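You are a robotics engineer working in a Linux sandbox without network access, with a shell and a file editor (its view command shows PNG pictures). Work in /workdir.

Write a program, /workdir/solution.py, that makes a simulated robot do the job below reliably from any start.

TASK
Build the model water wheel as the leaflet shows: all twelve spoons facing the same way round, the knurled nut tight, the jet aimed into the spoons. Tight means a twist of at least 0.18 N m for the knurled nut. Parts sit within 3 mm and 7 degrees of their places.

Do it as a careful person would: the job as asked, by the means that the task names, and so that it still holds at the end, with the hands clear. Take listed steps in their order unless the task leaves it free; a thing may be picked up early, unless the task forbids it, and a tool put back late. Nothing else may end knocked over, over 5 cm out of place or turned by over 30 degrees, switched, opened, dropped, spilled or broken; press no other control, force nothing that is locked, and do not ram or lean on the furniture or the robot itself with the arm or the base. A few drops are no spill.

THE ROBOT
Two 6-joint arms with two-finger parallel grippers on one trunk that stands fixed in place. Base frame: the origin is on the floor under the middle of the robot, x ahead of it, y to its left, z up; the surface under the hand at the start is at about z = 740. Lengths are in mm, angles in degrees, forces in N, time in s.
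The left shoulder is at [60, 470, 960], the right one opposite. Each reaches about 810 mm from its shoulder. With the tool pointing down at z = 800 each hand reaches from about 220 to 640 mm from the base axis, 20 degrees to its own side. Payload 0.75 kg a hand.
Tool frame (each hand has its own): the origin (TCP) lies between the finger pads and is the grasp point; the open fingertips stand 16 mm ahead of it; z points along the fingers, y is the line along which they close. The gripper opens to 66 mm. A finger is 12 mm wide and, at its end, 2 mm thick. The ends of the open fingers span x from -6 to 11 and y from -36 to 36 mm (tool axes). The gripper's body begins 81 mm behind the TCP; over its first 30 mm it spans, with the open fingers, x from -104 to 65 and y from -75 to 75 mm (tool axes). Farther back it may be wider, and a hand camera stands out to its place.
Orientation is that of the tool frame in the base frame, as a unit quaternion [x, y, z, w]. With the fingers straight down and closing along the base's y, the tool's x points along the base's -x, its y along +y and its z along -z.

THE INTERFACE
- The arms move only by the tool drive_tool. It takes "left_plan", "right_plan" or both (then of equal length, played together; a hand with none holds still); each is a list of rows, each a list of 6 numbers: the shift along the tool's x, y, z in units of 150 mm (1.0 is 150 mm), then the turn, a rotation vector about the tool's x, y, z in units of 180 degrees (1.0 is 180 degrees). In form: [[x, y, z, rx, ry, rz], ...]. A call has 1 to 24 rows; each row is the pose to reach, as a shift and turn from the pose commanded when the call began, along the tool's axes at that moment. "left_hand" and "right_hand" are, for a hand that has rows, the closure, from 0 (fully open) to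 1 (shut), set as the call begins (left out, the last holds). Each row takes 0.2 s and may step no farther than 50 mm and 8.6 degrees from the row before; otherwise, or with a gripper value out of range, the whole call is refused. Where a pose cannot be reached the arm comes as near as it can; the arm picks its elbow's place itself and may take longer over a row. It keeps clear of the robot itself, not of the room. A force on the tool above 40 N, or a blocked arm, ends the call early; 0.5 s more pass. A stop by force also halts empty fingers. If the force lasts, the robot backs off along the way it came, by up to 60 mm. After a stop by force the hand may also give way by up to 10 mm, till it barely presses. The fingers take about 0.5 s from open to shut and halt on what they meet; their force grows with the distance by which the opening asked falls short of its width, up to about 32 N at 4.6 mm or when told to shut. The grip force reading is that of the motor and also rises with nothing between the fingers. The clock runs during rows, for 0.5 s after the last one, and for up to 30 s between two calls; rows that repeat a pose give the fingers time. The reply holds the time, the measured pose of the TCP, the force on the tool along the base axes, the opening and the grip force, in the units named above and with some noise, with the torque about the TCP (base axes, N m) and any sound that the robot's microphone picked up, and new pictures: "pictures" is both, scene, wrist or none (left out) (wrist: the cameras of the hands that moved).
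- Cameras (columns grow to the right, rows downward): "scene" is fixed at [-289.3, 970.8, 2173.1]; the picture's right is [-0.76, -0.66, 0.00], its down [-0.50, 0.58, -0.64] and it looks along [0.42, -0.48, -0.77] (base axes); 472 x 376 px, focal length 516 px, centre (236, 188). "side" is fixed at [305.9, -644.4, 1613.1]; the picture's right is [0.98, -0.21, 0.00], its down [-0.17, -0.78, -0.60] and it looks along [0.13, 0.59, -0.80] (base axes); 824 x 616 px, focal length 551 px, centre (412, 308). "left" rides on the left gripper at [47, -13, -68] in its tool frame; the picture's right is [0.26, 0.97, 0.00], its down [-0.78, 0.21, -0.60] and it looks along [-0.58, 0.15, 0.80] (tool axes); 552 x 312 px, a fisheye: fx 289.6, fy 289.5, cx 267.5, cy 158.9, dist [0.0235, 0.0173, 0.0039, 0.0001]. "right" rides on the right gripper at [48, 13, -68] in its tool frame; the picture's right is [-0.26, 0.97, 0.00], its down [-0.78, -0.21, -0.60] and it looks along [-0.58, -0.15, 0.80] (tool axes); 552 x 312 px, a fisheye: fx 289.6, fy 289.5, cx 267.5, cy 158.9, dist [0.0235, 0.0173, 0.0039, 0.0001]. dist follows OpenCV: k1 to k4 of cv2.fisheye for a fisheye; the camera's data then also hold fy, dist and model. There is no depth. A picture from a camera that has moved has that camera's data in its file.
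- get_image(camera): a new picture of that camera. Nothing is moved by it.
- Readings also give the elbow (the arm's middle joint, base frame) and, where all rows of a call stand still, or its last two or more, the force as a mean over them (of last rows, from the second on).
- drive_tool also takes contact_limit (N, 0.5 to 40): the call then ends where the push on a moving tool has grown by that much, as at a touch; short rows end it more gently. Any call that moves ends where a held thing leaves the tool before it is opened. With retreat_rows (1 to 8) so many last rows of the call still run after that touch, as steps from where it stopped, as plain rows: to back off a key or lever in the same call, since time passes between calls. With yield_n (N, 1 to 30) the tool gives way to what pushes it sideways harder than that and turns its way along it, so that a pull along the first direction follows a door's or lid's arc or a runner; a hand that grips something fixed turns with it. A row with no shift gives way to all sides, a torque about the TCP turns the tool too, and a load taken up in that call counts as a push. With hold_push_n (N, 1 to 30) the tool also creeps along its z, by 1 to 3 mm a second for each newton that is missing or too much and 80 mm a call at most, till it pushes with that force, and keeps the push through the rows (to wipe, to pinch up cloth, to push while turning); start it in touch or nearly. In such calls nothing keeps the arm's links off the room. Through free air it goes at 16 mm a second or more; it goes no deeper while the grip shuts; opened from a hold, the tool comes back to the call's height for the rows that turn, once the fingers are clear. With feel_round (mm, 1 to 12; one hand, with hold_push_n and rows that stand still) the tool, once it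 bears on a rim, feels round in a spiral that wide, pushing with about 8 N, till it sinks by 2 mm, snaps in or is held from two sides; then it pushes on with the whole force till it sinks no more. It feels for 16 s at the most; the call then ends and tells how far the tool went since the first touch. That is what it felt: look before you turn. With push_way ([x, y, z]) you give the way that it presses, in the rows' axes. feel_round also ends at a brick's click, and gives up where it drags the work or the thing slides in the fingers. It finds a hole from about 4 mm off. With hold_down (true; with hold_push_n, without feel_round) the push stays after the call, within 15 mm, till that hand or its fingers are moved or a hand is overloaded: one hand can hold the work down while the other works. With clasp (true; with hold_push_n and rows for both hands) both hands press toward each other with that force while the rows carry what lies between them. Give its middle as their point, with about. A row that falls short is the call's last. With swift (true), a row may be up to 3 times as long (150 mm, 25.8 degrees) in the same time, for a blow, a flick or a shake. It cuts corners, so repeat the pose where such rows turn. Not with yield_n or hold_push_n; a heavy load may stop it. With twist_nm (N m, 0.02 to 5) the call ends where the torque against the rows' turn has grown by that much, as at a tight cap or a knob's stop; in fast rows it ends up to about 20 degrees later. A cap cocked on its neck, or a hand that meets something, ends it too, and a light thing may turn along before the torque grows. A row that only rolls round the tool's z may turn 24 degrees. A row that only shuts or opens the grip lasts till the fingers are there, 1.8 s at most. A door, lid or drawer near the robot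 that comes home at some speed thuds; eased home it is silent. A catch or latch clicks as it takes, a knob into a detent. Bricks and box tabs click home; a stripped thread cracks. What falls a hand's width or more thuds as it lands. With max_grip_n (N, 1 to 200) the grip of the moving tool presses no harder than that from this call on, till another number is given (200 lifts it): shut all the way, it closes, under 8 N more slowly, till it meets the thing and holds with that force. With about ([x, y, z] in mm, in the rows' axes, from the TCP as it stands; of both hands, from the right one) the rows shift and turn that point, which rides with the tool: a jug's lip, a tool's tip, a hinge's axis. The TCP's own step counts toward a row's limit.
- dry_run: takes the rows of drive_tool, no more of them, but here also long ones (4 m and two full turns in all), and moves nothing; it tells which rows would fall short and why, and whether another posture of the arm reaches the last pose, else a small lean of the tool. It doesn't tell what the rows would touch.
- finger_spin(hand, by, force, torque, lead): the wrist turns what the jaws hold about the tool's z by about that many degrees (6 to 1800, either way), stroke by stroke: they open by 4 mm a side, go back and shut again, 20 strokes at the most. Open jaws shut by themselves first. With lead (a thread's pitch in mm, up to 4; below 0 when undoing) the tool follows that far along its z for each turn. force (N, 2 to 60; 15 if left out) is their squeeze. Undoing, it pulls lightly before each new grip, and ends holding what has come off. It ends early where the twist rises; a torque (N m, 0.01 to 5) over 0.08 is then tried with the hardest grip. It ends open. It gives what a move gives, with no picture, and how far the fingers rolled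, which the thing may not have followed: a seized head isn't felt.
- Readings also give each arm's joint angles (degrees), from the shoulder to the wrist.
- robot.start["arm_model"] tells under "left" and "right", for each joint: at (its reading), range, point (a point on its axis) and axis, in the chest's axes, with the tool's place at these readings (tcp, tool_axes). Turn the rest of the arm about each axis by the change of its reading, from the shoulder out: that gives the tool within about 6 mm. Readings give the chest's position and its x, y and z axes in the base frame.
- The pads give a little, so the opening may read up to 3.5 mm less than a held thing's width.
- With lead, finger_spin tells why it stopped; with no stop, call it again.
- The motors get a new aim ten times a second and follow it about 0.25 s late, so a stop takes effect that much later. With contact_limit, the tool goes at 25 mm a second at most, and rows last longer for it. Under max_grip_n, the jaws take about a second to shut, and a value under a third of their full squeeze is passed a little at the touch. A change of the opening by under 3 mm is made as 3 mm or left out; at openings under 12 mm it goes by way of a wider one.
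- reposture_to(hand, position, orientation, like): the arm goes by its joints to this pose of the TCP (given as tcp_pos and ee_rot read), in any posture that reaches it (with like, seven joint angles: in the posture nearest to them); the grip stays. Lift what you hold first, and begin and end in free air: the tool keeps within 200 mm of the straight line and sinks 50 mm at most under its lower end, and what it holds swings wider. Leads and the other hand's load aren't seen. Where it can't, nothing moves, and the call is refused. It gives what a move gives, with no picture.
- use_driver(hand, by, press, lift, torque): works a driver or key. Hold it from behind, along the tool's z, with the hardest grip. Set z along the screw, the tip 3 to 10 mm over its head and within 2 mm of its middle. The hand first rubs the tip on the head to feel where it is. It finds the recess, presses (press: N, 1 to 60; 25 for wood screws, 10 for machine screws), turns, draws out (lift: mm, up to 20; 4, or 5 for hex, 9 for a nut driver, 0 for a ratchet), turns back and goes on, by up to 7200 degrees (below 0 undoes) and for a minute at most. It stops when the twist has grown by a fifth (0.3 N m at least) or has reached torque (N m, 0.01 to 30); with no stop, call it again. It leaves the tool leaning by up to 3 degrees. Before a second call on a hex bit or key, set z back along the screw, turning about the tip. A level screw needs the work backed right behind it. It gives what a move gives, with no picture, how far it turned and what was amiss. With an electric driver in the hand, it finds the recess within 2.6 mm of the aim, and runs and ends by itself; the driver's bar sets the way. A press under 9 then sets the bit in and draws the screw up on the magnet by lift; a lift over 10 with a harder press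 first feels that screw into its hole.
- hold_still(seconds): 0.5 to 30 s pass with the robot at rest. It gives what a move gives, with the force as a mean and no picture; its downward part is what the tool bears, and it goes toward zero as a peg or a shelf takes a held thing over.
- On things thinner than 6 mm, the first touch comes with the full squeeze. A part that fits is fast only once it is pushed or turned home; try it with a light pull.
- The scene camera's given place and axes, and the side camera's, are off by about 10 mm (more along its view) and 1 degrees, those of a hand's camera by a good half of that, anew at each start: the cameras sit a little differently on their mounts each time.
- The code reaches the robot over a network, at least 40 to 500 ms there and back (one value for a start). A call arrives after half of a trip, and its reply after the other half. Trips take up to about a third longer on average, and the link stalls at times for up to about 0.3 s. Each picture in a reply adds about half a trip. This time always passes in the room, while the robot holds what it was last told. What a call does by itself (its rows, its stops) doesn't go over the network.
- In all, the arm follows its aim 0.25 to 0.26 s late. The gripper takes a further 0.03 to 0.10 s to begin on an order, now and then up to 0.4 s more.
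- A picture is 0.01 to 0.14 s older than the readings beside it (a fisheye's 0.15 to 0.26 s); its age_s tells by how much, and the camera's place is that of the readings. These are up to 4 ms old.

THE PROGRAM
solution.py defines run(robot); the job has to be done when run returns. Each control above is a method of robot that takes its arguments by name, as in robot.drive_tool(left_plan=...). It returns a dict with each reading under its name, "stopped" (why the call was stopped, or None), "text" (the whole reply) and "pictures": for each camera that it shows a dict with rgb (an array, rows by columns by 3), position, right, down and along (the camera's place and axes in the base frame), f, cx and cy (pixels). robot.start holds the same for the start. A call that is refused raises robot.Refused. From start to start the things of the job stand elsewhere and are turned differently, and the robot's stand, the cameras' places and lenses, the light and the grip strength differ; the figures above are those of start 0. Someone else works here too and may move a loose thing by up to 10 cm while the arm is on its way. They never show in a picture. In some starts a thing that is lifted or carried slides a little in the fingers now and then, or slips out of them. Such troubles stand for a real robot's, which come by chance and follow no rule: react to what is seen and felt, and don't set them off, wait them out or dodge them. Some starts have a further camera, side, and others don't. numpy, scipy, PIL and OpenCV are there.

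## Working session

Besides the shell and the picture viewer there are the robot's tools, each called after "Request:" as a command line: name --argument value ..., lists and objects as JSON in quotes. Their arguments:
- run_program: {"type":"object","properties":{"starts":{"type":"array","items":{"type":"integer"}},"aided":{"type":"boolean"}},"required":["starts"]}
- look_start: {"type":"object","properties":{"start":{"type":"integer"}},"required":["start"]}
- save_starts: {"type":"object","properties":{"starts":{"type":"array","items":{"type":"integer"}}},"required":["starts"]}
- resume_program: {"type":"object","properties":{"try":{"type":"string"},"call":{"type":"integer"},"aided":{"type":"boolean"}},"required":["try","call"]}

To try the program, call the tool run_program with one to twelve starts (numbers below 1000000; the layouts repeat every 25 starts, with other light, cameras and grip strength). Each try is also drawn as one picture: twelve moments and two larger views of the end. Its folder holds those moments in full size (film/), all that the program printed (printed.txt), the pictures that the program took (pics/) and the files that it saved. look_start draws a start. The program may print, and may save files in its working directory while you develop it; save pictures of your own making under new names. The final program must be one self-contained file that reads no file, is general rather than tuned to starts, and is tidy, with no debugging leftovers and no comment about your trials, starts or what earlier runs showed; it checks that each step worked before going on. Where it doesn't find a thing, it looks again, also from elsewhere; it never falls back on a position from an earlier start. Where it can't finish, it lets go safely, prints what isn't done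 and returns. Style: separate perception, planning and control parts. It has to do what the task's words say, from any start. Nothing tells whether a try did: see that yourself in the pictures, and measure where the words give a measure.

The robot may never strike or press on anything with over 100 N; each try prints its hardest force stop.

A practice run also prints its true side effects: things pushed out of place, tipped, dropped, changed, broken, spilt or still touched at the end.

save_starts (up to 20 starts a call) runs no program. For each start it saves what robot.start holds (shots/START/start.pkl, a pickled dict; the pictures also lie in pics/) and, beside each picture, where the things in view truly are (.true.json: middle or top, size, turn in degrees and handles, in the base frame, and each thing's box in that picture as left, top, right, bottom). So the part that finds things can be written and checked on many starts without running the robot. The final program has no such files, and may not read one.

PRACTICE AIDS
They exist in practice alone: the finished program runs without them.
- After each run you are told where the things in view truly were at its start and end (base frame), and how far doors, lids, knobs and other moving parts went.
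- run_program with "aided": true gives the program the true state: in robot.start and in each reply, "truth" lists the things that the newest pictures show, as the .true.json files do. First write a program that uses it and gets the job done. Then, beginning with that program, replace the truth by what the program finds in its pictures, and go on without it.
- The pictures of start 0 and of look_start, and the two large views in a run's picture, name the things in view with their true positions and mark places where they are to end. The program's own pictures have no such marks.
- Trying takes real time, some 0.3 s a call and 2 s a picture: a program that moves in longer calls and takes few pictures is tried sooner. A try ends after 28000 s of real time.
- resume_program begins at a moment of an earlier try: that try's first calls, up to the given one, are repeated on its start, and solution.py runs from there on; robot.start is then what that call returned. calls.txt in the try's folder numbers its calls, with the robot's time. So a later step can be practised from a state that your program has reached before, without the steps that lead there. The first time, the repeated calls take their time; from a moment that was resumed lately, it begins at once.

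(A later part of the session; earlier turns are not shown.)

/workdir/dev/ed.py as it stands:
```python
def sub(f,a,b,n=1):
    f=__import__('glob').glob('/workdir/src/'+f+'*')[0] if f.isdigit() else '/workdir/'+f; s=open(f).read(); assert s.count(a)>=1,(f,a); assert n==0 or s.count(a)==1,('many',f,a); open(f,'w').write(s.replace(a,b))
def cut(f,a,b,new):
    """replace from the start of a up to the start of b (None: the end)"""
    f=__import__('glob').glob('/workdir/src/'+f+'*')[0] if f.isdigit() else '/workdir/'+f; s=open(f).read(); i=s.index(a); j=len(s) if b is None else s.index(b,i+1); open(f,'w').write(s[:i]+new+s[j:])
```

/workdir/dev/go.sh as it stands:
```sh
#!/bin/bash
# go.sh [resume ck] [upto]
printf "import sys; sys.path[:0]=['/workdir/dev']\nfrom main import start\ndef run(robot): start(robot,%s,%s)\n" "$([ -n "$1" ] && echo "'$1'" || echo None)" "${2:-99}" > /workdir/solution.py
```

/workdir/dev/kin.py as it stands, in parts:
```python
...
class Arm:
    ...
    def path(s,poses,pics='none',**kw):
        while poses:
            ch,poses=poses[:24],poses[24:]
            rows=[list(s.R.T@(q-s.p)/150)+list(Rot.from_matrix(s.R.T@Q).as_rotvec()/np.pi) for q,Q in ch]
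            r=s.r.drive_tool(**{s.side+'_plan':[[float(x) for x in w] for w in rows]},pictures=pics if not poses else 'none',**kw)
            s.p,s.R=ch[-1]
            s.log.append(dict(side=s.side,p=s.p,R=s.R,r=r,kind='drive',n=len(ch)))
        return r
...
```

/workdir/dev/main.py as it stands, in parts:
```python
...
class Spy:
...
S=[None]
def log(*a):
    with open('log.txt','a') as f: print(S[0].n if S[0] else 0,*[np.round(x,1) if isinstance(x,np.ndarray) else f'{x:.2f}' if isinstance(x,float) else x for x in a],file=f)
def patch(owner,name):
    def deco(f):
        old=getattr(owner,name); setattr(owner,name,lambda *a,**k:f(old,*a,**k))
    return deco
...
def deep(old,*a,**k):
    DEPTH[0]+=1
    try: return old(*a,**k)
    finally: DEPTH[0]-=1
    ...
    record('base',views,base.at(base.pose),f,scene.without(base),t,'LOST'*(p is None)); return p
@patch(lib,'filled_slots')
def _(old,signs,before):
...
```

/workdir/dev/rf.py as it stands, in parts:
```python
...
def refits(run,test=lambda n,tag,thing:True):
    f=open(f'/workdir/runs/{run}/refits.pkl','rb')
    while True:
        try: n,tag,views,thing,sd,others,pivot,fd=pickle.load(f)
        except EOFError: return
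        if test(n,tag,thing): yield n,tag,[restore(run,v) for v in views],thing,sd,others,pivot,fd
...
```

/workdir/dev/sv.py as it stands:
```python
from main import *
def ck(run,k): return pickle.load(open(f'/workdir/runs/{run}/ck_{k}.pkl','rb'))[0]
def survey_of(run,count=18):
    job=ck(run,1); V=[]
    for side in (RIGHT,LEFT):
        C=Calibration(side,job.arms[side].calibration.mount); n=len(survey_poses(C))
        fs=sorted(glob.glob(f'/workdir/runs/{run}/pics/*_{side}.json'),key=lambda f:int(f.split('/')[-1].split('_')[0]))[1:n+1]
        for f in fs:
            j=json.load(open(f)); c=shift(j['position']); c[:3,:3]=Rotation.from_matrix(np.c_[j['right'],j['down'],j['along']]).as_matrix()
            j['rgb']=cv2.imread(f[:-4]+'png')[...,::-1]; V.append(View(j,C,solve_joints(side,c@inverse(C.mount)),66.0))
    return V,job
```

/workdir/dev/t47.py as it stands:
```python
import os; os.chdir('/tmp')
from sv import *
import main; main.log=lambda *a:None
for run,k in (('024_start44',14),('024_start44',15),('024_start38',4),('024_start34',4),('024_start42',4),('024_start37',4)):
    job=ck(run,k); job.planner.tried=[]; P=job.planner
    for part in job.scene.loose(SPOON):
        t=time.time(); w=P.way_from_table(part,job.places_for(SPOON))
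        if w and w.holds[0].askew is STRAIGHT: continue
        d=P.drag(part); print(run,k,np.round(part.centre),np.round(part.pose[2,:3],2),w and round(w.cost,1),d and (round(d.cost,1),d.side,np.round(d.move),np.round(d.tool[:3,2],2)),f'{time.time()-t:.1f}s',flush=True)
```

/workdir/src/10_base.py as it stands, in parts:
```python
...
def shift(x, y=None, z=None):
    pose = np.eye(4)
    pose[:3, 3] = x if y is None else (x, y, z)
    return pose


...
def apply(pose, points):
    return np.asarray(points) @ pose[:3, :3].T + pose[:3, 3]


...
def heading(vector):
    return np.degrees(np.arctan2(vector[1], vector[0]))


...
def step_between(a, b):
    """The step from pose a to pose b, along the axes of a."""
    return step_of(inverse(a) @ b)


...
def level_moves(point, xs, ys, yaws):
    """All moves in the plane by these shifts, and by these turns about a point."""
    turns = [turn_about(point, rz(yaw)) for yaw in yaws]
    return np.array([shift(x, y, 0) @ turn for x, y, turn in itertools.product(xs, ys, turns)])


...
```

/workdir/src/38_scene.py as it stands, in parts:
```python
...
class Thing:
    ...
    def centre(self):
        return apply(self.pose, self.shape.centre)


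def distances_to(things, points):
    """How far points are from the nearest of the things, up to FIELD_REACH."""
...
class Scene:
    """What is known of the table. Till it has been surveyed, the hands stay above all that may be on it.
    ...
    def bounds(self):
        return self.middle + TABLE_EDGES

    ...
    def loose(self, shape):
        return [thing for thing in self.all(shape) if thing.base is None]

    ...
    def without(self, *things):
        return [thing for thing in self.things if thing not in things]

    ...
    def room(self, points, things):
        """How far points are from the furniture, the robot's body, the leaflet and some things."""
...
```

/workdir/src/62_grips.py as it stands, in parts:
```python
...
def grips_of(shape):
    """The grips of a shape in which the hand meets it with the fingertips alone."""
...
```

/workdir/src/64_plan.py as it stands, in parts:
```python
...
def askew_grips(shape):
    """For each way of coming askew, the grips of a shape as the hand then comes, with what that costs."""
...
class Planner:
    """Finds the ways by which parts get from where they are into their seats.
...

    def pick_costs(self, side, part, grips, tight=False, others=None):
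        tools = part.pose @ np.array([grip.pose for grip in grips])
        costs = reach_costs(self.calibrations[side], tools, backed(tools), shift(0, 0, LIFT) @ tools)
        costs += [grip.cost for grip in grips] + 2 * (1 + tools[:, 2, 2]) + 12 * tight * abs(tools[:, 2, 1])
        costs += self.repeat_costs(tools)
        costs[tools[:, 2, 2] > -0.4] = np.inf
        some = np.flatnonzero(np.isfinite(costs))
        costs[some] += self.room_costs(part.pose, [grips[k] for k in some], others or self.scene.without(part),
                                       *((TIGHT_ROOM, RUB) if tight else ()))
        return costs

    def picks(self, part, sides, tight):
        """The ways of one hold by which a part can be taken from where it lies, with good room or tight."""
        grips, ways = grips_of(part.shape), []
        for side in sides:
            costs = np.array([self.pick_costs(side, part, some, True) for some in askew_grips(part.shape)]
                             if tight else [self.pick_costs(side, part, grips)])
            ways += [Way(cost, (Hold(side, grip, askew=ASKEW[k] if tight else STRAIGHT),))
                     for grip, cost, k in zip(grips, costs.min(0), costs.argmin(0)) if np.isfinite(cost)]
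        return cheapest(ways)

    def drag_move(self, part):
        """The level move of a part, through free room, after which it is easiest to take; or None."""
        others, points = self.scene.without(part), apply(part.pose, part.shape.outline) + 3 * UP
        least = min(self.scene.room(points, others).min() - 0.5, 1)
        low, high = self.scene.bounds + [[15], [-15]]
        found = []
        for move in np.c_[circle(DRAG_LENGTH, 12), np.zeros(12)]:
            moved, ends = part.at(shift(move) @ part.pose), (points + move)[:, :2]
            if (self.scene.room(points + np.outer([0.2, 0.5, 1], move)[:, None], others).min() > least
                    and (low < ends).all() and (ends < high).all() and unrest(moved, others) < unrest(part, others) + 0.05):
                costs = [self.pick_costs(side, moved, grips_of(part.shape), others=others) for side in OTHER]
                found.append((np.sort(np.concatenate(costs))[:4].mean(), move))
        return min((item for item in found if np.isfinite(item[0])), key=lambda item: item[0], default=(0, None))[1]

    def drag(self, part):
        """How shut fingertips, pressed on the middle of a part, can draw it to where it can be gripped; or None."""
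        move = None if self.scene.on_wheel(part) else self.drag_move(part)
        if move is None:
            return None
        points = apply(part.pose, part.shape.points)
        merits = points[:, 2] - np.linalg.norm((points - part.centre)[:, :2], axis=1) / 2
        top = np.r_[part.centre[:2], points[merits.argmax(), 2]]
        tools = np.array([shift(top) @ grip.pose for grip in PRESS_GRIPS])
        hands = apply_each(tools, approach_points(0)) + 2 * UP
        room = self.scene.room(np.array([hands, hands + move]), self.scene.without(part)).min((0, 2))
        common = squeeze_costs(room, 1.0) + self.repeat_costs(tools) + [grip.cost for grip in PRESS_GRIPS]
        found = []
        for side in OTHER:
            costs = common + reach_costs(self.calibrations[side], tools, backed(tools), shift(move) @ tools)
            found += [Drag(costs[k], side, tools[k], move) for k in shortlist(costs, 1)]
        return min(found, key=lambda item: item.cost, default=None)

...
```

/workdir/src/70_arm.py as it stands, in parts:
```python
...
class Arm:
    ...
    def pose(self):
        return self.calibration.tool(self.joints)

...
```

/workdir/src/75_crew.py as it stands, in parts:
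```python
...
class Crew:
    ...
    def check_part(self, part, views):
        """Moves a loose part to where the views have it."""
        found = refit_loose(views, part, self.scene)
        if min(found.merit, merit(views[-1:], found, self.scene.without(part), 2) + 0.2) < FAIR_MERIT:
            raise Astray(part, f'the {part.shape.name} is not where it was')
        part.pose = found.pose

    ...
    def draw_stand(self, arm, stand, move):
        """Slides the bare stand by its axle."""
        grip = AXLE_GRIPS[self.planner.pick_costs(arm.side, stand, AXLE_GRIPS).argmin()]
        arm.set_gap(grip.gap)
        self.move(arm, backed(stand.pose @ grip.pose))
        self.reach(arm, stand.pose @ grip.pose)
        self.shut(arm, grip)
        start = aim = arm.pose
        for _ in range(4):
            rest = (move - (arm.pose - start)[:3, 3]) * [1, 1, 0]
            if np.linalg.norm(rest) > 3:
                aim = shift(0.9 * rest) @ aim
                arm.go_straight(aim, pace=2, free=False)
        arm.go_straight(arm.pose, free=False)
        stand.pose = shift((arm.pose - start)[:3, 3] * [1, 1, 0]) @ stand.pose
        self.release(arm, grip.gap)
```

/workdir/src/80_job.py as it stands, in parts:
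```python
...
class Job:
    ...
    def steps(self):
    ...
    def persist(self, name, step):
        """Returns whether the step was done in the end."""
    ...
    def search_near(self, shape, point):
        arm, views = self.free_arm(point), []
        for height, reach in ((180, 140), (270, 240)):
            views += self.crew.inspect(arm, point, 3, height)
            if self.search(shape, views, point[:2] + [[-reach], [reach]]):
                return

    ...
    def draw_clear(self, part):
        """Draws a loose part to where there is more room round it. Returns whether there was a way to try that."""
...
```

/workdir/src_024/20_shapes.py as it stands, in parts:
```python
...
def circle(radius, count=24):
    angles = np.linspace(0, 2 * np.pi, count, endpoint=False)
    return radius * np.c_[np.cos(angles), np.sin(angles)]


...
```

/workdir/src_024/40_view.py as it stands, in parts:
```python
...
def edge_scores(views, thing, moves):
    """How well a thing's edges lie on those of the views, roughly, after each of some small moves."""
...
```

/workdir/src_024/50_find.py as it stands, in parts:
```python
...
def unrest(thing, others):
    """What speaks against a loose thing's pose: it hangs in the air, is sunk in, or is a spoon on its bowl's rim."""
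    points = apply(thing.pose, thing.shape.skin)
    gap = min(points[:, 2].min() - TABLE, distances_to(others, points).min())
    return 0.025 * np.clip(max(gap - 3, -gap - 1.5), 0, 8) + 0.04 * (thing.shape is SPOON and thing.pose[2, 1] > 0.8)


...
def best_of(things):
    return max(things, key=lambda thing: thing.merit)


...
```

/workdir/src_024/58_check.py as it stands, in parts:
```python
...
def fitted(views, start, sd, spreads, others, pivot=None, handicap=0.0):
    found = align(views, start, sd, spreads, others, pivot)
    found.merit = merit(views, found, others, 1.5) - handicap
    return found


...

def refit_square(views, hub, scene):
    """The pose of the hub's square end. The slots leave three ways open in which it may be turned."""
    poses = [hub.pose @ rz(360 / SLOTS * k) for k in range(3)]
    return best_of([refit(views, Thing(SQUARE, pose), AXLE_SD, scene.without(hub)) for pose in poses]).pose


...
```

```bash
cd /workdir/dev; export OMP_NUM_THREADS=1 OPENBLAS_NUM_THREADS=1; cat > t48.py <<'EOF'
import os; os.chdir('/tmp')
from sv import *
import main; main.log=lambda *a:None
for run,k,xy in (('024_start44',15,(365,304)),('024_start44',15,(371,195)),('024_start34',4,(232,321)),('024_start42',4,(300,190))):
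    job=ck(run,k); job.planner.tried=[]; P=job.planner; sc=job.scene
    part=min(sc.loose(SPOON),key=lambda p:np.linalg.norm(p.centre[:2]-xy)); others, points = sc.without(part), apply(part.pose, part.shape.outline) + 3 * UP
    print(run,xy,'now',sc.room(points,others).min(),unrest(part,others),sc.bounds.ravel(),'heading',heading(part.pose[:2,0]),[(t.shape.name,np.round(t.centre)) for t in others if distances_to([t],points).min()<11])
    for move in np.c_[circle(DRAG_LENGTH, 12), np.zeros(12)]:
        moved=part.at(shift(move)@part.pose); c=np.sort(np.concatenate([P.pick_costs(s,moved,grips_of(SPOON),others=others) for s in OTHER]))[:4]
        r=sc.room(points + np.outer([0.2, 0.5, 1], move)[:, None], others).min()
        if r>-1: print('  ',np.round(move),round(r,1),round(unrest(moved,others),2),np.round(c,1))
    print(P.drag_move(part))
EOF
python3 t48.py
```

```text
024_start44 (365, 304) now -5.01992654800415 0.08999549150466919 [ 292.62 -651.94  907.62  572.06] heading 94.29444795296438 [('rack', array([508., 261., 751.]))]
None
024_start44 (371, 195) now -5.11738395690918 0.13349093437194826 [ 292.62 -651.94  907.62  572.06] heading -96.20013896241838 [('rack', array([508., 261., 751.]))]
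None
024_start34 (232, 321) now 4.459717036720235 0.0 [ 190.06 -655.02  805.06  568.98] heading 85.95429861630721 [('rack', array([405., 257., 751.]))]
   [10. 17.  0.] 1.3 0.0 [inf inf inf inf]
   [ 0. 20.  0.] 4.5 0.0 [inf inf inf inf]
   [-10.  17.   0.] 4.5 0.0 [inf inf inf inf]
   [-17.  10.   0.] 4.5 0.0 [inf inf inf inf]
   [-20.   0.   0.] 3.6 0.0 [inf inf inf inf]
   [-17. -10.   0.] 4.5 0.0 [inf inf inf inf]
   [-10. -17.   0.] 4.5 0.0 [inf inf inf inf]
   [ -0. -20.   0.] 4.5 0.0 [inf inf inf inf]
   [ 10. -17.   0.] 1.2 0.0 [inf inf inf inf]
None
024_start42 (300, 190) now 2.713507890701294 0.0 [ 235.36 -591.5   850.36  632.5 ] heading -80.22587191392533 [('rack', array([454., 313., 751.]))]
   [ 0. 20.  0.] 0.1 0.03 [inf inf inf inf]
   [-10.  17.   0.] 1.6 0.0 [inf inf inf inf]
   [-17.  10.   0.] 2.8 0.0 [inf inf inf inf]
   [-20.   0.   0.] 2.8 0.0 [inf inf inf inf]
   [-17. -10.   0.] 2.8 0.0 [inf inf inf inf]
   [-10. -17.   0.] 2.8 0.0 [inf inf inf inf]
   [ -0. -20.   0.] 2.7 0.0 [inf inf inf inf]
None
```

```bash
cd /workdir; cat src/50_find.py; cat dev/rf.py
```

```text
# ----------------------------------------------------------------------------------------------------------------
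# Perception: finding things
# ----------------------------------------------------------------------------------------------------------------

GOOD_MERIT, FAIR_MERIT = 0.8, 0.66
HOME_SD = np.array([1.5, 1, 1, 1.5, 1.5, 1.5])


def ramp(values, low, high):
    return np.clip((values - low) / (high - low), 0, 1)


def glare(colours):
    return 0.6 * ramp(colours[..., 0], 0.35, 0.55)


def brass(colours):
    return np.maximum(ramp(colours[..., 2], 0.02, 0.16) * ramp(colours[..., 1], 0.55, 0.35), glare(colours))


def copper(colours):
    return np.maximum(ramp(colours[..., 1], 0.15, 0.4) * ramp(colours[..., 2], -0.3, -0.15), 0.7 * glare(colours))


def red_paint(colours):
    return ramp(colours[..., 1], 0.35, 0.7) * ramp(colours[..., 2], 0.0, -0.15)


def dark_wood(colours):
    return ramp(colours[..., 1], 0.0, 0.15) * ramp(colours[..., 1], 0.7, 0.5) * ramp(colours[..., 2], 0.05, -0.05)


def pale_wood(colours):
    return (ramp(colours[..., 1], -0.02, -0.12) * ramp(colours[..., 1], -0.45, -0.35) * ramp(colours[..., 0], -0.45, -0.15)
            * ramp(colours[..., 2], -0.3, -0.22) * ramp(colours[..., 2], 0.08, 0.0))


def turned(poses, step, span=360):
    return [rz(yaw) @ pose for pose in poses for yaw in range(0, span, step)]


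def leaning(angle):
    return [rz(yaw) @ rx(angle) @ rz(-yaw) for yaw in range(0, 360, 45)]


# How a shape is told: its colour, the heights of its middle, the ways it may lie, and the turns that look alike.
Looks = namedtuple('Looks', 'tint heights rests twins')
RING_RESTS = [rx(0), *leaning(25), *turned([rx(90)], 20, 180)]
LOOKS = {
    HUB: Looks(dark_wood, (19, 31), turned([rx(0)], 5, 30), turned([rx(0)], 30, 90)),
    COVER: Looks(red_paint, (6, 16), [rx(0), *leaning(15)], [rx(0), turn_about(8 * UP, rx(180))]),
    WASHER: Looks(copper, (8, 13, 18, 25), RING_RESTS, [rx(0)]),
    NOZZLE: Looks(copper, (18, 29, 40, 51), turned([rx(90), rx(-90), *[ry(a) for a in range(0, 360, 30)]], 20),
                  [turn_about(15 * UP, turn) for turn in (rx(90), rx(-90), *turned([rx(0), rx(180)], 90))]),
    PULLEY: Looks(pale_wood, (18, 23, 28, 35), RING_RESTS, turned([rx(0)], 22, 80)),
    SPOON: Looks(brass, (7, 13, 19, 25, 31), turned([rx(-90), rx(0), rx(180)], 10), [rx(a) for a in (0, 90, 180, 270)]),
    NUT: Looks(brass, (12, 17, 22, 29), RING_RESTS, [rx(0)])}


class Chart:
    """Views laid on a level plane and averaged: their colours, a tint, and their edges as doubled angles."""

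    def __init__(self, views, z, bounds, cell, tint=None):
        (x0, y0), (x1, y1) = bounds
        self.points = np.moveaxis(np.mgrid[x0:x1:cell, y0:y1:cell, z:z + 1][..., 0], 0, -1).astype(np.float32)
        self.cell = cell
        sums = np.zeros(self.points.shape[:2] + (7,), np.float32)
        for view in views:
            reach = 1.5 * (view.place[2] - z)
            first, last = (np.maximum((view.place[:2] + r - bounds[0]) / cell, 0).astype(int) for r in (-reach, reach))
            window = slice(first[0], last[0]), slice(first[1], last[1])
            points = self.points[window]
            if min(points.shape[:2]) < 5:
                continue
            pixels = view.pixels(points)
            weight = cv2.erode(sample(view.free, pixels, cv2.INTER_NEAREST), np.ones((5, 5)))
            if weight.any():
                weight = weight * np.square(np.square(unit(points - view.place)[..., 2]))
                colours = view.colours(sample(cv2.GaussianBlur(view.rgb, (0, 0), 0.45 * cell), pixels))
                gx, gy = (cv2.Sobel(colours, -1, 1 - a, a, scale=1 / 8) for a in (1, 0))
                edges = np.dstack([dot(gx, gx) - dot(gy, gy), 2 * dot(gx, gy)])
                edges /= np.hypot(edges[..., :1], edges[..., 1:]) + 0.05 ** 2
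                sums[window] += np.dstack([colours, edges, tint(colours) if tint else 0 * weight, np.ones_like(weight)]) * weight[..., None]
        self.seen = sums[..., 6] > 0.1
        self.colours = sums[..., :3] / (sums[..., 6:] + 1e-6)
        self.layers = cv2.split(sums[..., 3:6] / (sums[..., 6:] + 0.1))


def stencil(shape, pose, cell, half):
    """What a shape looks like from above, to go with the layers of a chart."""
    ids, across = shape.edges(apply(inverse(pose), 2000 * UP))
    outline, (ax, ay, _) = apply(pose, shape.points[ids]), (across @ pose[:3, :3].T).T
    kernels = []
    for points, values in ((outline, ax * ax - ay * ay), (outline, 2 * ax * ay), (apply(pose, shape.skin), 0.6)):
        kernel = np.zeros((2 * half + 1,) * 2, np.float32)
        np.add.at(kernel, tuple(np.round(points[:, :2] / cell).astype(int).T + half), values)
        kernels.append(cv2.GaussianBlur(kernel, (3, 3), 0.6) / len(points))
    return kernels


def proposals(charts, shape, rests, count, apart):
    """The best places for a shape in any of these orientations; no two are both near and turned alike."""
    found, cell, (rows, cols) = [], charts[0].cell, charts[0].seen.shape
    half = int(shape.radius / cell) + 2
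    size = [fft.next_fast_len(max(length, half + 1) + half, True) for length in (rows, cols)]
    spectra = fft.rfft2([chart.layers for chart in charts], size)
    for rest in rests:
        centred = rest @ shift(-shape.centre)
        product = spectra * fft.rfft2(stencil(shape, centred, cell, half), size).conj()
        scores = np.roll(fft.irfft2(product.sum(1), size), half, (1, 2))[:, :rows, :cols]
        best = scores.max(0)
        peaks = np.argwhere(best == cv2.dilate(best, np.ones((int(2 * apart / cell) + 1,) * 2)))
        for x, y in peaks[np.argsort(-best[tuple(peaks.T)])[:count]]:
            found.append((best[x, y], Thing(shape, shift(charts[scores[:, x, y].argmax()].points[x, y]) @ centred)))
    kept = []
    for score, thing in sorted(found, key=lambda item: -item[0]):
        if not any(np.linalg.norm((thing.centre - other.centre)[:2]) < apart and alike(thing, other) for _, other in kept):
            kept.append((score, thing))
            if len(kept) == count:
                break
    return kept


def alike(a, b):
    """Whether two things of one shape are turned much the same way."""
    return all(angle_between(a.pose[:3, axis], b.pose[:3, axis]) < 35 for axis in ((0, 2) if a.shape is NOZZLE else (0,)))


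def best_views(views, point, count):
    """Those views that show a point best."""
    around = point + 20 * np.array([[1, 0, 0], [-1, 0, 0], [0, 1, 0], [0, -1, 0], [0, 0, 0]])
    merits = [view.shows(view.pixels(around)).mean() ** 2 * (view.place - point)[2] / np.square(view.place - point).sum()
              for view in views]
    return [views[k] for k in np.argsort(merits)[::-1][:count] if merits[k] > 0]


def edge_support(views, thing, others, slack):
    return np.concatenate([[0.0]] + [support(view, trace, slack) for view, trace in trace_all(views, thing, others, 300)])


def edge_share(views, thing, others=(), slack=1.0):
    """How much of a thing's edges the views bear out."""
    values = edge_support(views, thing, others, slack)
    return values.sum() / (len(values) + 10)


def tint_share(views, thing, tint, others):
    """How much of a thing has a colour in the views."""
    points, values = apply(thing.pose, thing.shape.outline), [[0.0]]
    for view in views:
        pixels = view.pixels(points + 0.1 * (thing.centre - points))
        seen = view.shows(pixels) & unhidden(view, thing, points, [*others, *thing.pieces()])
        values.append(tint(view.colours(sample(view.rgb, pixels)[None]))[0, seen])
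    return np.concatenate(values).mean()


def merit(views, thing, others=(), slack=1.0):
    tint = tint_share(views, thing, LOOKS[thing.shape].tint, others) if thing.shape in LOOKS else 0.7
    return edge_share(views, thing, others, slack) + 0.4 * tint


def overlap(thing, others):
    """How much of a thing lies in the space that other parts take."""
    parts = [other for other in others if other.shape in LOOKS]
    return (distances_to(parts, apply(thing.pose, thing.shape.inner)) < 1.0).mean()


def unrest(thing, others):
    """What speaks against a loose thing's pose: it hangs in the air, is sunk in, or is a spoon on its bowl's rim."""
    points = apply(thing.pose, thing.shape.skin)
    gap = min(points[:, 2].min() - TABLE, distances_to(others, points).min())
    return 0.025 * np.clip(max(gap - 3, -gap - 1.5), 0, 8) + 0.04 * (thing.shape is SPOON and thing.pose[2, 1] > 0.8)


def find_landmark(views, shape, bounds):
    """The rack, the tray or the stand, flat on the table."""
    chart = Chart(views, TABLE + (19 if shape is STAND else MAT), np.array(bounds), 4.0)
    found = []
    for _, guess in proposals([chart], shape, turned([rx(0)], 3, 180), 3, 20):
        near = best_views(views, guess.centre, 8)
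        for yaw in (0, 90, 180, 270):
            pose = shift(*guess.centre[:2], TABLE) @ rz(heading(guess.pose[:2, 0]) + yaw)
            thing = align(near, Thing(shape, pose), FLAT_SD, (7, 5, 3), pivot=pose, most=250)
            found.append((edge_share(near, thing, slack=2.0), thing))
    return max(found, key=lambda item: item[0])[1]


def find_leaflet(views, rack, tray):
    """The leaflet, which leans behind the gap between the mats."""
    guess = Thing(LEAFLET, shift(195, 0, 0) @ shift((rack.place + tray.place) / 2))
    near = [view for y in (-200, 0, 200) for view in best_views(views, guess.place + [0, y, 20], 4)]
    moves = level_moves(guess.place, range(-36, 37, 6), range(-72, 73, 6), range(-12, 13, 2))
    pose = moves[edge_scores(near, guess, moves).argmax()] @ guess.pose
    return align(near, guess.at(pose), FLAT_SD, (5, 3, 2), pivot=pose)


def settle(views, guess, others):
    """The best fit near a guess, among the ways of lying that look alike from above."""
    near, sd = best_views(views, guess.centre, 6), np.array([8, 8, 8, 15, 15, 15])
    tries = [align(near[:4], guess.at(guess.pose @ twin), sd, (6, 4, 2.4), most=120) for twin in LOOKS[guess.shape].twins]
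    tries = sorted(tries, key=lambda thing: 0.5 * unrest(thing, others) - merit(near[:4], thing, slack=1.5))[:2]
    tries = [align(near, thing, sd, (2.4, 1.5, 1.2), others, most=200) for thing in tries]
    for thing in tries:
        thing.merit = merit(near, thing, others) - unrest(thing, others)
    return best_of(tries)


def best_of(things):
    return max(things, key=lambda thing: thing.merit)


def at_home(views, shape, scene, bounds):
    """Fits for things of a shape at the free places, within bounds, where the kit keeps them."""
    fits = []
    for guess in [Thing(shape, mat.pose @ pose) for mat in scene.things for pose in HOMES.get((shape, mat.shape), ())]:
        if (np.clip(guess.centre[:2], *bounds) == guess.centre[:2]).all() and overlap(guess, scene.things) < 0.3:
            near = best_views(views, guess.centre, 6)
            fits.append(align(near, guess, HOME_SD, (2.4, 1.5, 1.2), scene.things, most=200))
            fits[-1].merit = merit(near, fits[-1], scene.things)
    return fits


def windows(views, shape, scene, known, bounds, raised):
    """Parts of the table that have the colour of a shape and are not taken by a known thing; the likeliest first."""
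    looks = LOOKS[shape]
    charts = [Chart(views, TABLE + raised + looks.heights[end], bounds, 4.0, looks.tint) for end in (0, -1)]
    tint = np.maximum(*(chart.layers[2] for chart in charts)) * (scene.off_leaflet(charts[0].points) > -15)
    for thing in known:
        if thing.shape in LOOKS and not (raised and thing.shape in (HUB, COVER)):
            cells = np.round((apply(thing.pose, thing.shape.outline)[:, 1::-1] - bounds[0, ::-1]) / 4).astype(np.int32)
            cv2.fillConvexPoly(tint, cv2.convexHull(cells), 0)
    size = int(min(shape.radius, 50) / 5) | 1
    tint = cv2.blur(tint, (size, size))
    labels, _ = ndimage.label(cv2.dilate(np.uint8(tint > 0.22), np.ones((size, size))))
    margin = np.array([[-0.8], [0.8]]) * shape.radius
    return [bounds[0] + 4 * np.array([[x.start, y.start], [x.stop, y.stop]]) + margin
            for x, y in sorted(ndimage.find_objects(labels), key=lambda box: -tint[box].max())]


def find(views, shape, scene, count=1, bounds=None, raised=0.0):
    """Up to so many things of a shape that the scene does not have yet. They may lie raised above the table."""
    looks, known, found = LOOKS[shape], scene.things, []
    bounds = scene.bounds if bounds is None else np.clip(bounds, *scene.bounds)
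    fits = at_home(views, shape, scene, bounds)
    while len(found) < count:
        wanted, guesses, tried = count - len(found), [], 0
        for window in windows(views, shape, scene, known + found, bounds, raised)[:wanted + 4]:
            charts = [Chart(views, TABLE + raised + height, window, 2.0, looks.tint) for height in looks.heights]
            guesses += proposals(charts, shape, looks.rests, 2 * wanted + 8, 12)
        for _, guess in sorted(guesses, key=lambda item: -item[0]):
            good = [thing for thing in fits if thing.merit > GOOD_MERIT + 0.03]
            if tried < 2 * wanted + 8 and overlap(guess, known + found + good) < 0.3:
                fits.append(settle(views, guess, known + found))
                tried += 1
        for thing in sorted(fits, key=lambda fit: -fit.merit):
            if thing.merit > FAIR_MERIT and len(found) < count and overlap(thing, known + found) < 0.15:
                found.append(thing)
        if len(found) == count - wanted:
            break
        fits = []
    return found
from main import *
@cache
def index(run,side):
    fs=sorted(glob.glob(f'/workdir/runs/{run}/pics/*_{side}.json'),key=lambda f:int(f.split('/')[-1].split('_')[0])); J=[json.load(open(f)) for f in fs]
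    return fs,np.array([[*j['position'],*np.multiply(j['along'],100)] for j in J])
@cache
def clock(run):
    fs=sorted(glob.glob(f'/workdir/runs/{run}/pics/*.json'),key=lambda f:int(f.split('/')[-1].split('_')[0])); N=[int(f.split('/')[-1].split('_')[0]) for f in fs]
    n=max(int(f.split('/')[-1][1:5]) for f in glob.glob(f'/workdir/runs/{run}/o*.jpg')); return [0,n],[0,max(N)]
def restore(run,v):
    if v.rgb is None:
        fs,P=index(run,v.calibration.side); c=tool_pose(v.calibration.side,v.joints)@v.calibration.mount
        d=np.linalg.norm(P-np.r_[c[:3,3],100*c[:3,2]],axis=1); N=np.array([int(f.split('/')[-1].split('_')[0]) for f in fs])
        k=np.argmin(d+0.02*abs(N-np.interp(v.n,*clock(run)))); v.file=fs[k][:-4]+'png'
        v.rgb=np.ascontiguousarray(cv2.imread(v.file)[...,::-1]); v.locate()
    return v
def refits(run,test=lambda n,tag,thing:True):
    f=open(f'/workdir/runs/{run}/refits.pkl','rb')
    while True:
        try: n,tag,views,thing,sd,others,pivot,fd=pickle.load(f)
        except EOFError: return
        if test(n,tag,thing): yield n,tag,[restore(run,v) for v in views],thing,sd,others,pivot,fd
import importlib.util
def raw(name,file):
    import ast
    t=ast.parse(open(glob.glob(f'/workdir/src/{file}*')[0]).read()); d=[x for x in t.body if getattr(x,'name','')==name]
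    exec(compile(ast.Module(d,[]),name,'exec'),vars(lib)); return getattr(lib,name)
for _n in ('refit','refit_loose','refit_held','either_way','refit_seated','refit_base','filled_slots'): globals()[_n]=raw(_n,'58')
```

```bash
cd /workdir/dev; export OMP_NUM_THREADS=1 OPENBLAS_NUM_THREADS=1; cat > /tmp/e2.py <<'EOF'
import sys; sys.path[:0]=['/workdir/dev']
from ed import *
sub('58','''def refit_square(''','''def refit_mat(views, mat, scene):
    """The pose of a mat, which may have been pushed a little."""
    others, reach = scene.without(mat), range(-36, 37, 4)
    moves = level_moves(mat.centre, reach, reach, range(-10, 11, 2))
    starts = [mat.at(moves[k] @ mat.pose) for k in np.argsort(-edge_scores(views, mat, moves))[:4]]
    pushed = best_of([fitted(views, start, FLAT_SD, WIDE, others) for start in starts])
    in_place = fitted(views, mat, AXLE_SD, NARROW, others)
    return pushed.pose if pushed.merit > max(in_place.merit + 0.15, GOOD_MERIT) else mat.pose


def refit_square(''')
EOF
python3 /tmp/e2.py; grep -n "FLAT_SD =" ../src/*; cat > t49.py <<'EOF'
import os; os.chdir('/tmp')
from rf import *
import main; main.log=lambda *a:None
for run in sys.argv[1:]:
    out=[]
    for n,tag,views,thing,sd,others,pivot,fd in refits(run,lambda n,t,th:t=='loose'):
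        if len(views)==3 and np.linalg.norm(views[-1].place-thing.centre)<135: continue
        mat=min([o for o in others if o.shape in (RACK,TRAY)],key=lambda m:np.linalg.norm(m.centre-thing.centre))
        if distances_to([mat],apply(thing.pose,thing.shape.outline)).min()>11: continue
        sc=Scene(); sc.things=others; t=time.time(); ms=[]
        old=lib.fitted
        def f(*a,**k): r=old(*a,**k); ms.append(r.merit); return r
        lib.fitted=f; p=refit_mat(views,mat,sc); lib.fitted=old
        out.append(f'{n}:{100*ms[-1]:.0f}/{100*max(ms[:-1]):.0f}'+('' if p is mat.pose else str(np.round(step_between(mat.pose,p)[[0,1,5]]).astype(int))))
    print(run,f'{time.time()-t:.1f}s',' '.join(out),flush=True)
EOF
python3 t49.py 024_start44 024_start34 024_start42 024_start38 024_start31
```

```text
../src/55_calibrate.py:5:FLAT_SD = np.array([20, 20, 0.05, 0.01, 0.01, 5])
024_start44 0.3s 49:110/110 77:117/117 107:109/108 132:108/106 152:97/97 154:100/99 189:110/111 224:105/105 226:107/107 284:103/102 286:103/100 326:106/106 404:108/107 450:106/106 490:99/99 502:106/106 565:59/108[18  0 -1] 576:57/109[19  1 -1] 581:58/110[19  0 -1] 608:58/106[25 -1  0] 619:56/101[25 -1  0] 630:57/95[25 -1  0] 641:57/99[26 -1  0] 652:55/97[25 -1  0] 663:55/97[25 -2 -1] 674:57/99[25 -1  0] 685:55/98[25 -1  0] 696:55/101[25 -1  0] 704:113/110 728:112/111 905:112/111 928:109/108
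024_start34 0.5s 48:114/114 76:116/114 105:107/107 123:109/107 143:108/107 160:109/107 178:108/108 184:110/110 236:109/108 256:108/107 316:108/106 325:101/100 332:102/101 337:95/95 344:109/109 349:92/86 354:102/102 359:111/109 386:74/77 526:112/108 552:115/115
024_start42 0.4s 49:114/114 76:109/105 104:108/107 123:106/106 141:102/103 161:101/98 193:101/99 223:103/103 262:97/97 320:98/98 324:97/96 371:103/103 422:106/107 424:103/103 484:104/104 487:104/104 585:105/105 595:109/108 600:105/105 647:112/112 671:109/107 878:111/111
024_start38 0.4s 51:106/106 81:117/117 84:113/112 109:105/104 127:105/105 161:107/106 178:109/106 199:104/104 251:99/92 270:106/105 306:102/101 326:98/97 347:109/108 411:106/106 476:109/108 518:110/110 571:116/114 595:115/114 818:99/99 905:115/114
024_start31 0.4s 49:115/112 76:94/110[ 4  3 -1] 83:111/110 129:114/114 161:103/101 180:103/102 197:108/108 232:107/107 254:106/105 291:106/106 326:101/101 441:105/102 479:104/103 539:108/108 589:85/96 834:116/116
```

```bash
cd /workdir/dev; export OMP_NUM_THREADS=1 OPENBLAS_NUM_THREADS=1; grep -n "FIELD_REACH =" ../src/*; cat > /tmp/e3.py <<'EOF'
import sys; sys.path[:0]=['/workdir/dev']
from ed import *
sub('75','''        """Moves a loose part to where the views have it."""
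''','''        """Moves a loose part, and a mat that it lies on or at, to where the views have them."""
        for mat in self.scene.all(RACK) + self.scene.all(TRAY):
            if distances_to([mat], apply(part.pose, part.shape.outline)).min() < FIELD_REACH:
                mat.pose = refit_mat(views, mat, self.scene)
''')
cut('64',"    def drag_move(self, part):","    def drag(self, part):",'''    def drag_move(self, part):
        """The level move of a part, through free room, after which it is clearly easier to take; or None."""
        others, points = self.scene.without(part), apply(part.pose, part.shape.outline) + 3 * UP
        least = min(self.scene.room(points, others).min() - 0.5, 1)
        low, high = self.scene.bounds + [[15], [-15]]

        def is_free(move):
            way = points + np.outer([0.2, 0.5, 1], move)[:, None]
            return (self.scene.room(way, others).min() > least and ((low < way[..., :2]) & (way[..., :2] < high)).all()
                    and unrest(part.at(shift(move) @ part.pose), others) < unrest(part, others) + 0.05)

        def cost(move):
            moved, flat = part.at(shift(move) @ part.pose), points * [1, 1, 0] + (points[:, 2].min() + 3) * UP
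            picks = np.concatenate([self.pick_costs(side, moved, grips_of(part.shape), others) for side in OTHER])
            return np.minimum(np.sort(picks)[:4], 10).mean() - min(distances_to(others, flat + move).min(), 8)

        best = min(filter(is_free, np.c_[circle(DRAG_LENGTH, 12), np.zeros(12)]), key=cost, default=None)
        return best if best is not None and cost(best) < cost(np.zeros(3)) - 2 else None

''')
sub('64',"    def pick_costs(self, side, part, grips, tight=False, others=None):\n","    def pick_costs(self, side, part, grips, others, tight=False):\n")
sub('64',"""[grips[k] for k in some], others or self.scene.without(part),
                                       *((TIGHT_ROOM, RUB) if tight else ()))""","[grips[k] for k in some], others, *((TIGHT_ROOM, RUB) if tight else ()))")
sub('64','''        grips, ways = grips_of(part.shape), []
        for side in sides:
            costs = np.array([self.pick_costs(side, part, some, True) for some in askew_grips(part.shape)]
                             if tight else [self.pick_costs(side, part, grips)])
''','''        grips, others, ways = grips_of(part.shape), self.scene.without(part), []
        for side in sides:
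            costs = np.array([self.pick_costs(side, part, some, others, tight)
                              for some in (askew_grips(part.shape) if tight else [grips])])
''')
sub('75',"self.planner.pick_costs(arm.side, stand, AXLE_GRIPS)","self.planner.pick_costs(arm.side, stand, AXLE_GRIPS, self.scene.without(stand))")
sub('dev/main.py',"@patch(lib,'filled_slots')","""@patch(lib,'refit_mat')
def _(old,views,mat,scene):
    p=deep(old,views,mat,scene)
    if p is not mat.pose: log('! mat',mat.shape.name,step_between(mat.pose,p))
    return p
@patch(lib,'filled_slots')""")
EOF
python3 /tmp/e3.py; python3 t47.py; cd ..; bash dev/go.sh 024_start44/ck_14.pkl 17; (cd dev; python3 dry.py 0 1 2 3 4 5 6 7 8 9 11 12 13 14 15 16 17 18 19 20 21 22 23 > ../v/dry.out 2>&1 &)
```

```text
../src/20_shapes.py:5:FIELD_REACH = 15.0
024_start44 14 [346. 304. 746.] [ 0. -1. -0.] 13.9 (np.float64(0.2), 'left', array([-10., -17.,   0.]), array([ 0.  ,  0.26, -0.97])) 4.0s
024_start44 14 [350. 201. 749.] [ 0.05 -0.62  0.78] 11.2 (np.float64(0.1), 'left', array([-20.,   0.,   0.]), array([-0.,  0., -1.])) 1.1s
024_start44 15 [365. 304. 746.] [ 0.   -1.   -0.03] None (np.float64(2.7), 'left', array([-20.,   0.,   0.]), array([ 0.,  0., -1.])) 1.1s
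024_start44 15 [371. 195. 748.] [0.04 1.   0.08] None None 1.1s
024_start34 4 [232. 321. 747.] [ 0.01 -1.    0.  ] 10.9 None 1.4s
024_start34 4 [515. 399. 746.] [ 0.01 -1.    0.03] 16.3 (np.float64(0.2), 'left', array([-10.,  17.,   0.]), array([ 0., -0., -1.])) 7.5s
024_start42 4 [300. 190. 749.] [ 0.01 -0.75  0.66] 13.8 (np.float64(0.2), 'left', array([-17.,  10.,   0.]), array([-0.,  0., -1.])) 1.7s
024_start42 4 [463. 456. 746.] [ 0.02 -1.    0.07] 10.8 (np.float64(0.1), 'left', array([17., 10.,  0.]), array([ 0., -0., -1.])) 1.6s
```

```bash
cd /workdir; cat > solution.py <<'EOF'
import sys; sys.path[:0]=['/workdir/dev']
from main import *
def run(robot):
    spy=Spy(robot); job=Job(spy); S[0]=spy; job.persist(*job.steps()[0]); P=job.planner
    parts=[p for p in job.scene.loose(SPOON) if p.centre[2]<760]+job.scene.loose(NUT)+job.scene.loose(WASHER)
    P0=Planner.drag_move
    def dm(s,part):
        m=P0(s,part)
        if m is not None: return m
        others=s.scene.without(part); pts=apply(part.pose,part.shape.outline)+6*UP
        ms=[m for m in np.c_[circle(20,12),np.zeros(12)] if s.scene.room(pts+np.outer([.3,.6,1,1.3],m)[:,None],others).min()>3 and unrest(part.at(shift(m)@part.pose),others)<0.05]
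        return ms[len(ms)//2] if ms else None
    Planner.drag_move=dm
    for part in parts[:7]:
        c=part.centre; log('PART',part.shape.name,c,part.pose[2,:3],'roomy',len(P.picks(part,OTHER,False)))
        try:
            if job.draw_clear(part) and part.shape in job.missing:
                old=list(job.scene.things); job.search_near(part.shape,job.missing.pop(part.shape)); new=[t for t in job.scene.things if t not in old]
                log('MOVED',[(np.round(t.centre-c,1),np.round(t.pose[2,:3],1),len(P.picks(t,OTHER,False))) for t in new])
        except Trouble as e: log('TROUBLE',e)
    job.persist(*job.steps()[-1])
EOF
```

```text
(no output)
```

Request:
run_program --starts '[44,42]' --aided true

```text
start 44: the program ran to its end; ended at 499 s after 136 calls; force stops 0; side effects: none; picture: runs/027_start44/film.png
truly, at the start (base frame, mm): wheel stand middle [506.0, -36.0, 793.0], turned -81.0 degrees; brass spoon middle [558.0, 440.0, 746.0], turned -6.0 degrees; brass spoon middle [422.0, 320.0, 764.0], turned 0.0 degrees; brass spoon middle [480.0, 273.0, 756.0], turned -24.0 degrees; brass spoon middle [347.0, 200.0, 750.0], turned -90.0 degrees; brass spoon middle [466.0, 422.0, 746.0], turned 42.0 degrees; brass spoon middle [388.0, 400.0, 752.0], turned -170.0 degrees; brass spoon middle [472.0, 206.0, 756.0], turned -143.0 degrees; brass spoon middle [552.0, 320.0, 764.0], turned 0.0 degrees; brass spoon middle [617.0, 394.0, 752.0], turned 85.0 degrees; brass spoon middle [343.0, 304.0, 746.0], turned 95.0 degrees; brass spoon middle [552.0, 200.0, 764.0], turned 0.0 degrees; brass spoon middle [552.0, 160.0, 764.0], turned 0.0 degrees; thrust washer middle [341.0, -490.0, 744.0], turned -3.0 degrees;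 wooden hub middle [570.0, -295.0, 784.0], turned -90.0 degrees; cover plate middle [417.0, -278.0, 758.0], turned -90.0 degrees
truly, at the end (base frame, mm): wheel stand middle [506.0, -36.0, 793.0], turned -81.0 degrees; brass spoon middle [553.0, 453.0, 746.0], turned -6.0 degrees; brass spoon middle [422.0, 320.0, 764.0], turned 0.0 degrees; brass spoon middle [475.0, 258.0, 756.0], turned -24.0 degrees; brass spoon middle [347.0, 200.0, 750.0], turned -90.0 degrees; brass spoon middle [470.0, 437.0, 746.0], turned 42.0 degrees; brass spoon middle [388.0, 400.0, 752.0], turned -170.0 degrees; brass spoon middle [468.0, 189.0, 756.0], turned -143.0 degrees; brass spoon middle [552.0, 320.0, 764.0], turned 0.0 degrees; brass spoon middle [623.0, 407.0, 751.0], turned 83.0 degrees; brass spoon middle [341.0, 291.0, 746.0], turned 96.0 degrees; brass spoon middle [552.0, 200.0, 764.0], turned 0.0 degrees; brass spoon middle [552.0, 160.0, 764.0], turned 0.0 degrees; thrust washer middle [341.0, -490.0, 744.0], turned -3.0 degrees; wooden hub middle [570.0, -295.0, 784.0], turned -90.0 degrees; cover plate middle [417.0, -278.0, 758.0], turned -90.0 degrees

start 42: the program ran to its end; ended at 486 s after 134 calls; force stops 0; side effects: none; picture: runs/027_start42/film.png
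truly, at the start (base frame, mm): wheel stand middle [465.0, 10.0, 793.0], turned -90.0 degrees; brass spoon middle [289.0, 438.0, 745.0], turned -86.0 degrees; brass spoon middle [315.0, 361.0, 756.0], turned 96.0 degrees; brass spoon middle [376.0, 420.0, 758.0], turned 142.0 degrees; brass spoon middle [382.0, 330.0, 759.0], turned 49.0 degrees; brass spoon middle [372.0, 250.0, 764.0], turned 0.0 degrees; brass spoon middle [299.0, 188.0, 749.0], turned -80.0 degrees; brass spoon middle [465.0, 453.0, 746.0], turned 2.0 degrees; brass spoon middle [597.0, 438.0, 753.0], turned -19.0 degrees; brass spoon middle [502.0, 330.0, 764.0], turned 0.0 degrees; brass spoon middle [502.0, 290.0, 764.0], turned 0.0 degrees; brass spoon middle [403.0, 213.0, 761.0], turned 167.0 degrees; brass spoon middle [502.0, 210.0, 764.0], turned 0.0 degrees; thrust washer middle [322.0, -374.0, 754.0], turned -144.0 degrees; wooden hub middle [509.0, -231.0, 784.0], turned -92.0 degrees; cover plate middle [357.0, -209.0, 758.0], turned -92.0 degrees
truly, at the end (base frame, mm): wheel stand middle [465.0, 10.0, 793.0], turned -90.0 degrees; brass spoon middle [284.0, 451.0, 745.0], turned -86.0 degrees; brass spoon middle [292.0, 353.0, 746.0], turned 92.0 degrees; brass spoon middle [376.0, 420.0, 758.0], turned 142.0 degrees; brass spoon middle [399.0, 330.0, 756.0], turned 43.0 degrees; brass spoon middle [372.0, 250.0, 764.0], turned 0.0 degrees; brass spoon middle [298.0, 187.0, 748.0], turned -86.0 degrees; brass spoon middle [478.0, 467.0, 746.0], turned 3.0 degrees; brass spoon middle [609.0, 442.0, 750.0], turned -8.0 degrees; brass spoon middle [502.0, 330.0, 764.0], turned 0.0 degrees; brass spoon middle [502.0, 290.0, 764.0], turned 0.0 degrees; brass spoon middle [403.0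, 213.0, 761.0], turned 167.0 degrees; brass spoon middle [502.0, 210.0, 764.0], turned 0.0 degrees; thrust washer middle [322.0, -374.0, 754.0], turned -144.0 degrees; wooden hub middle [509.0, -231.0, 784.0], turned -92.0 degrees; cover plate middle [357.0, -209.0, 758.0], turned -92.0 degrees
```

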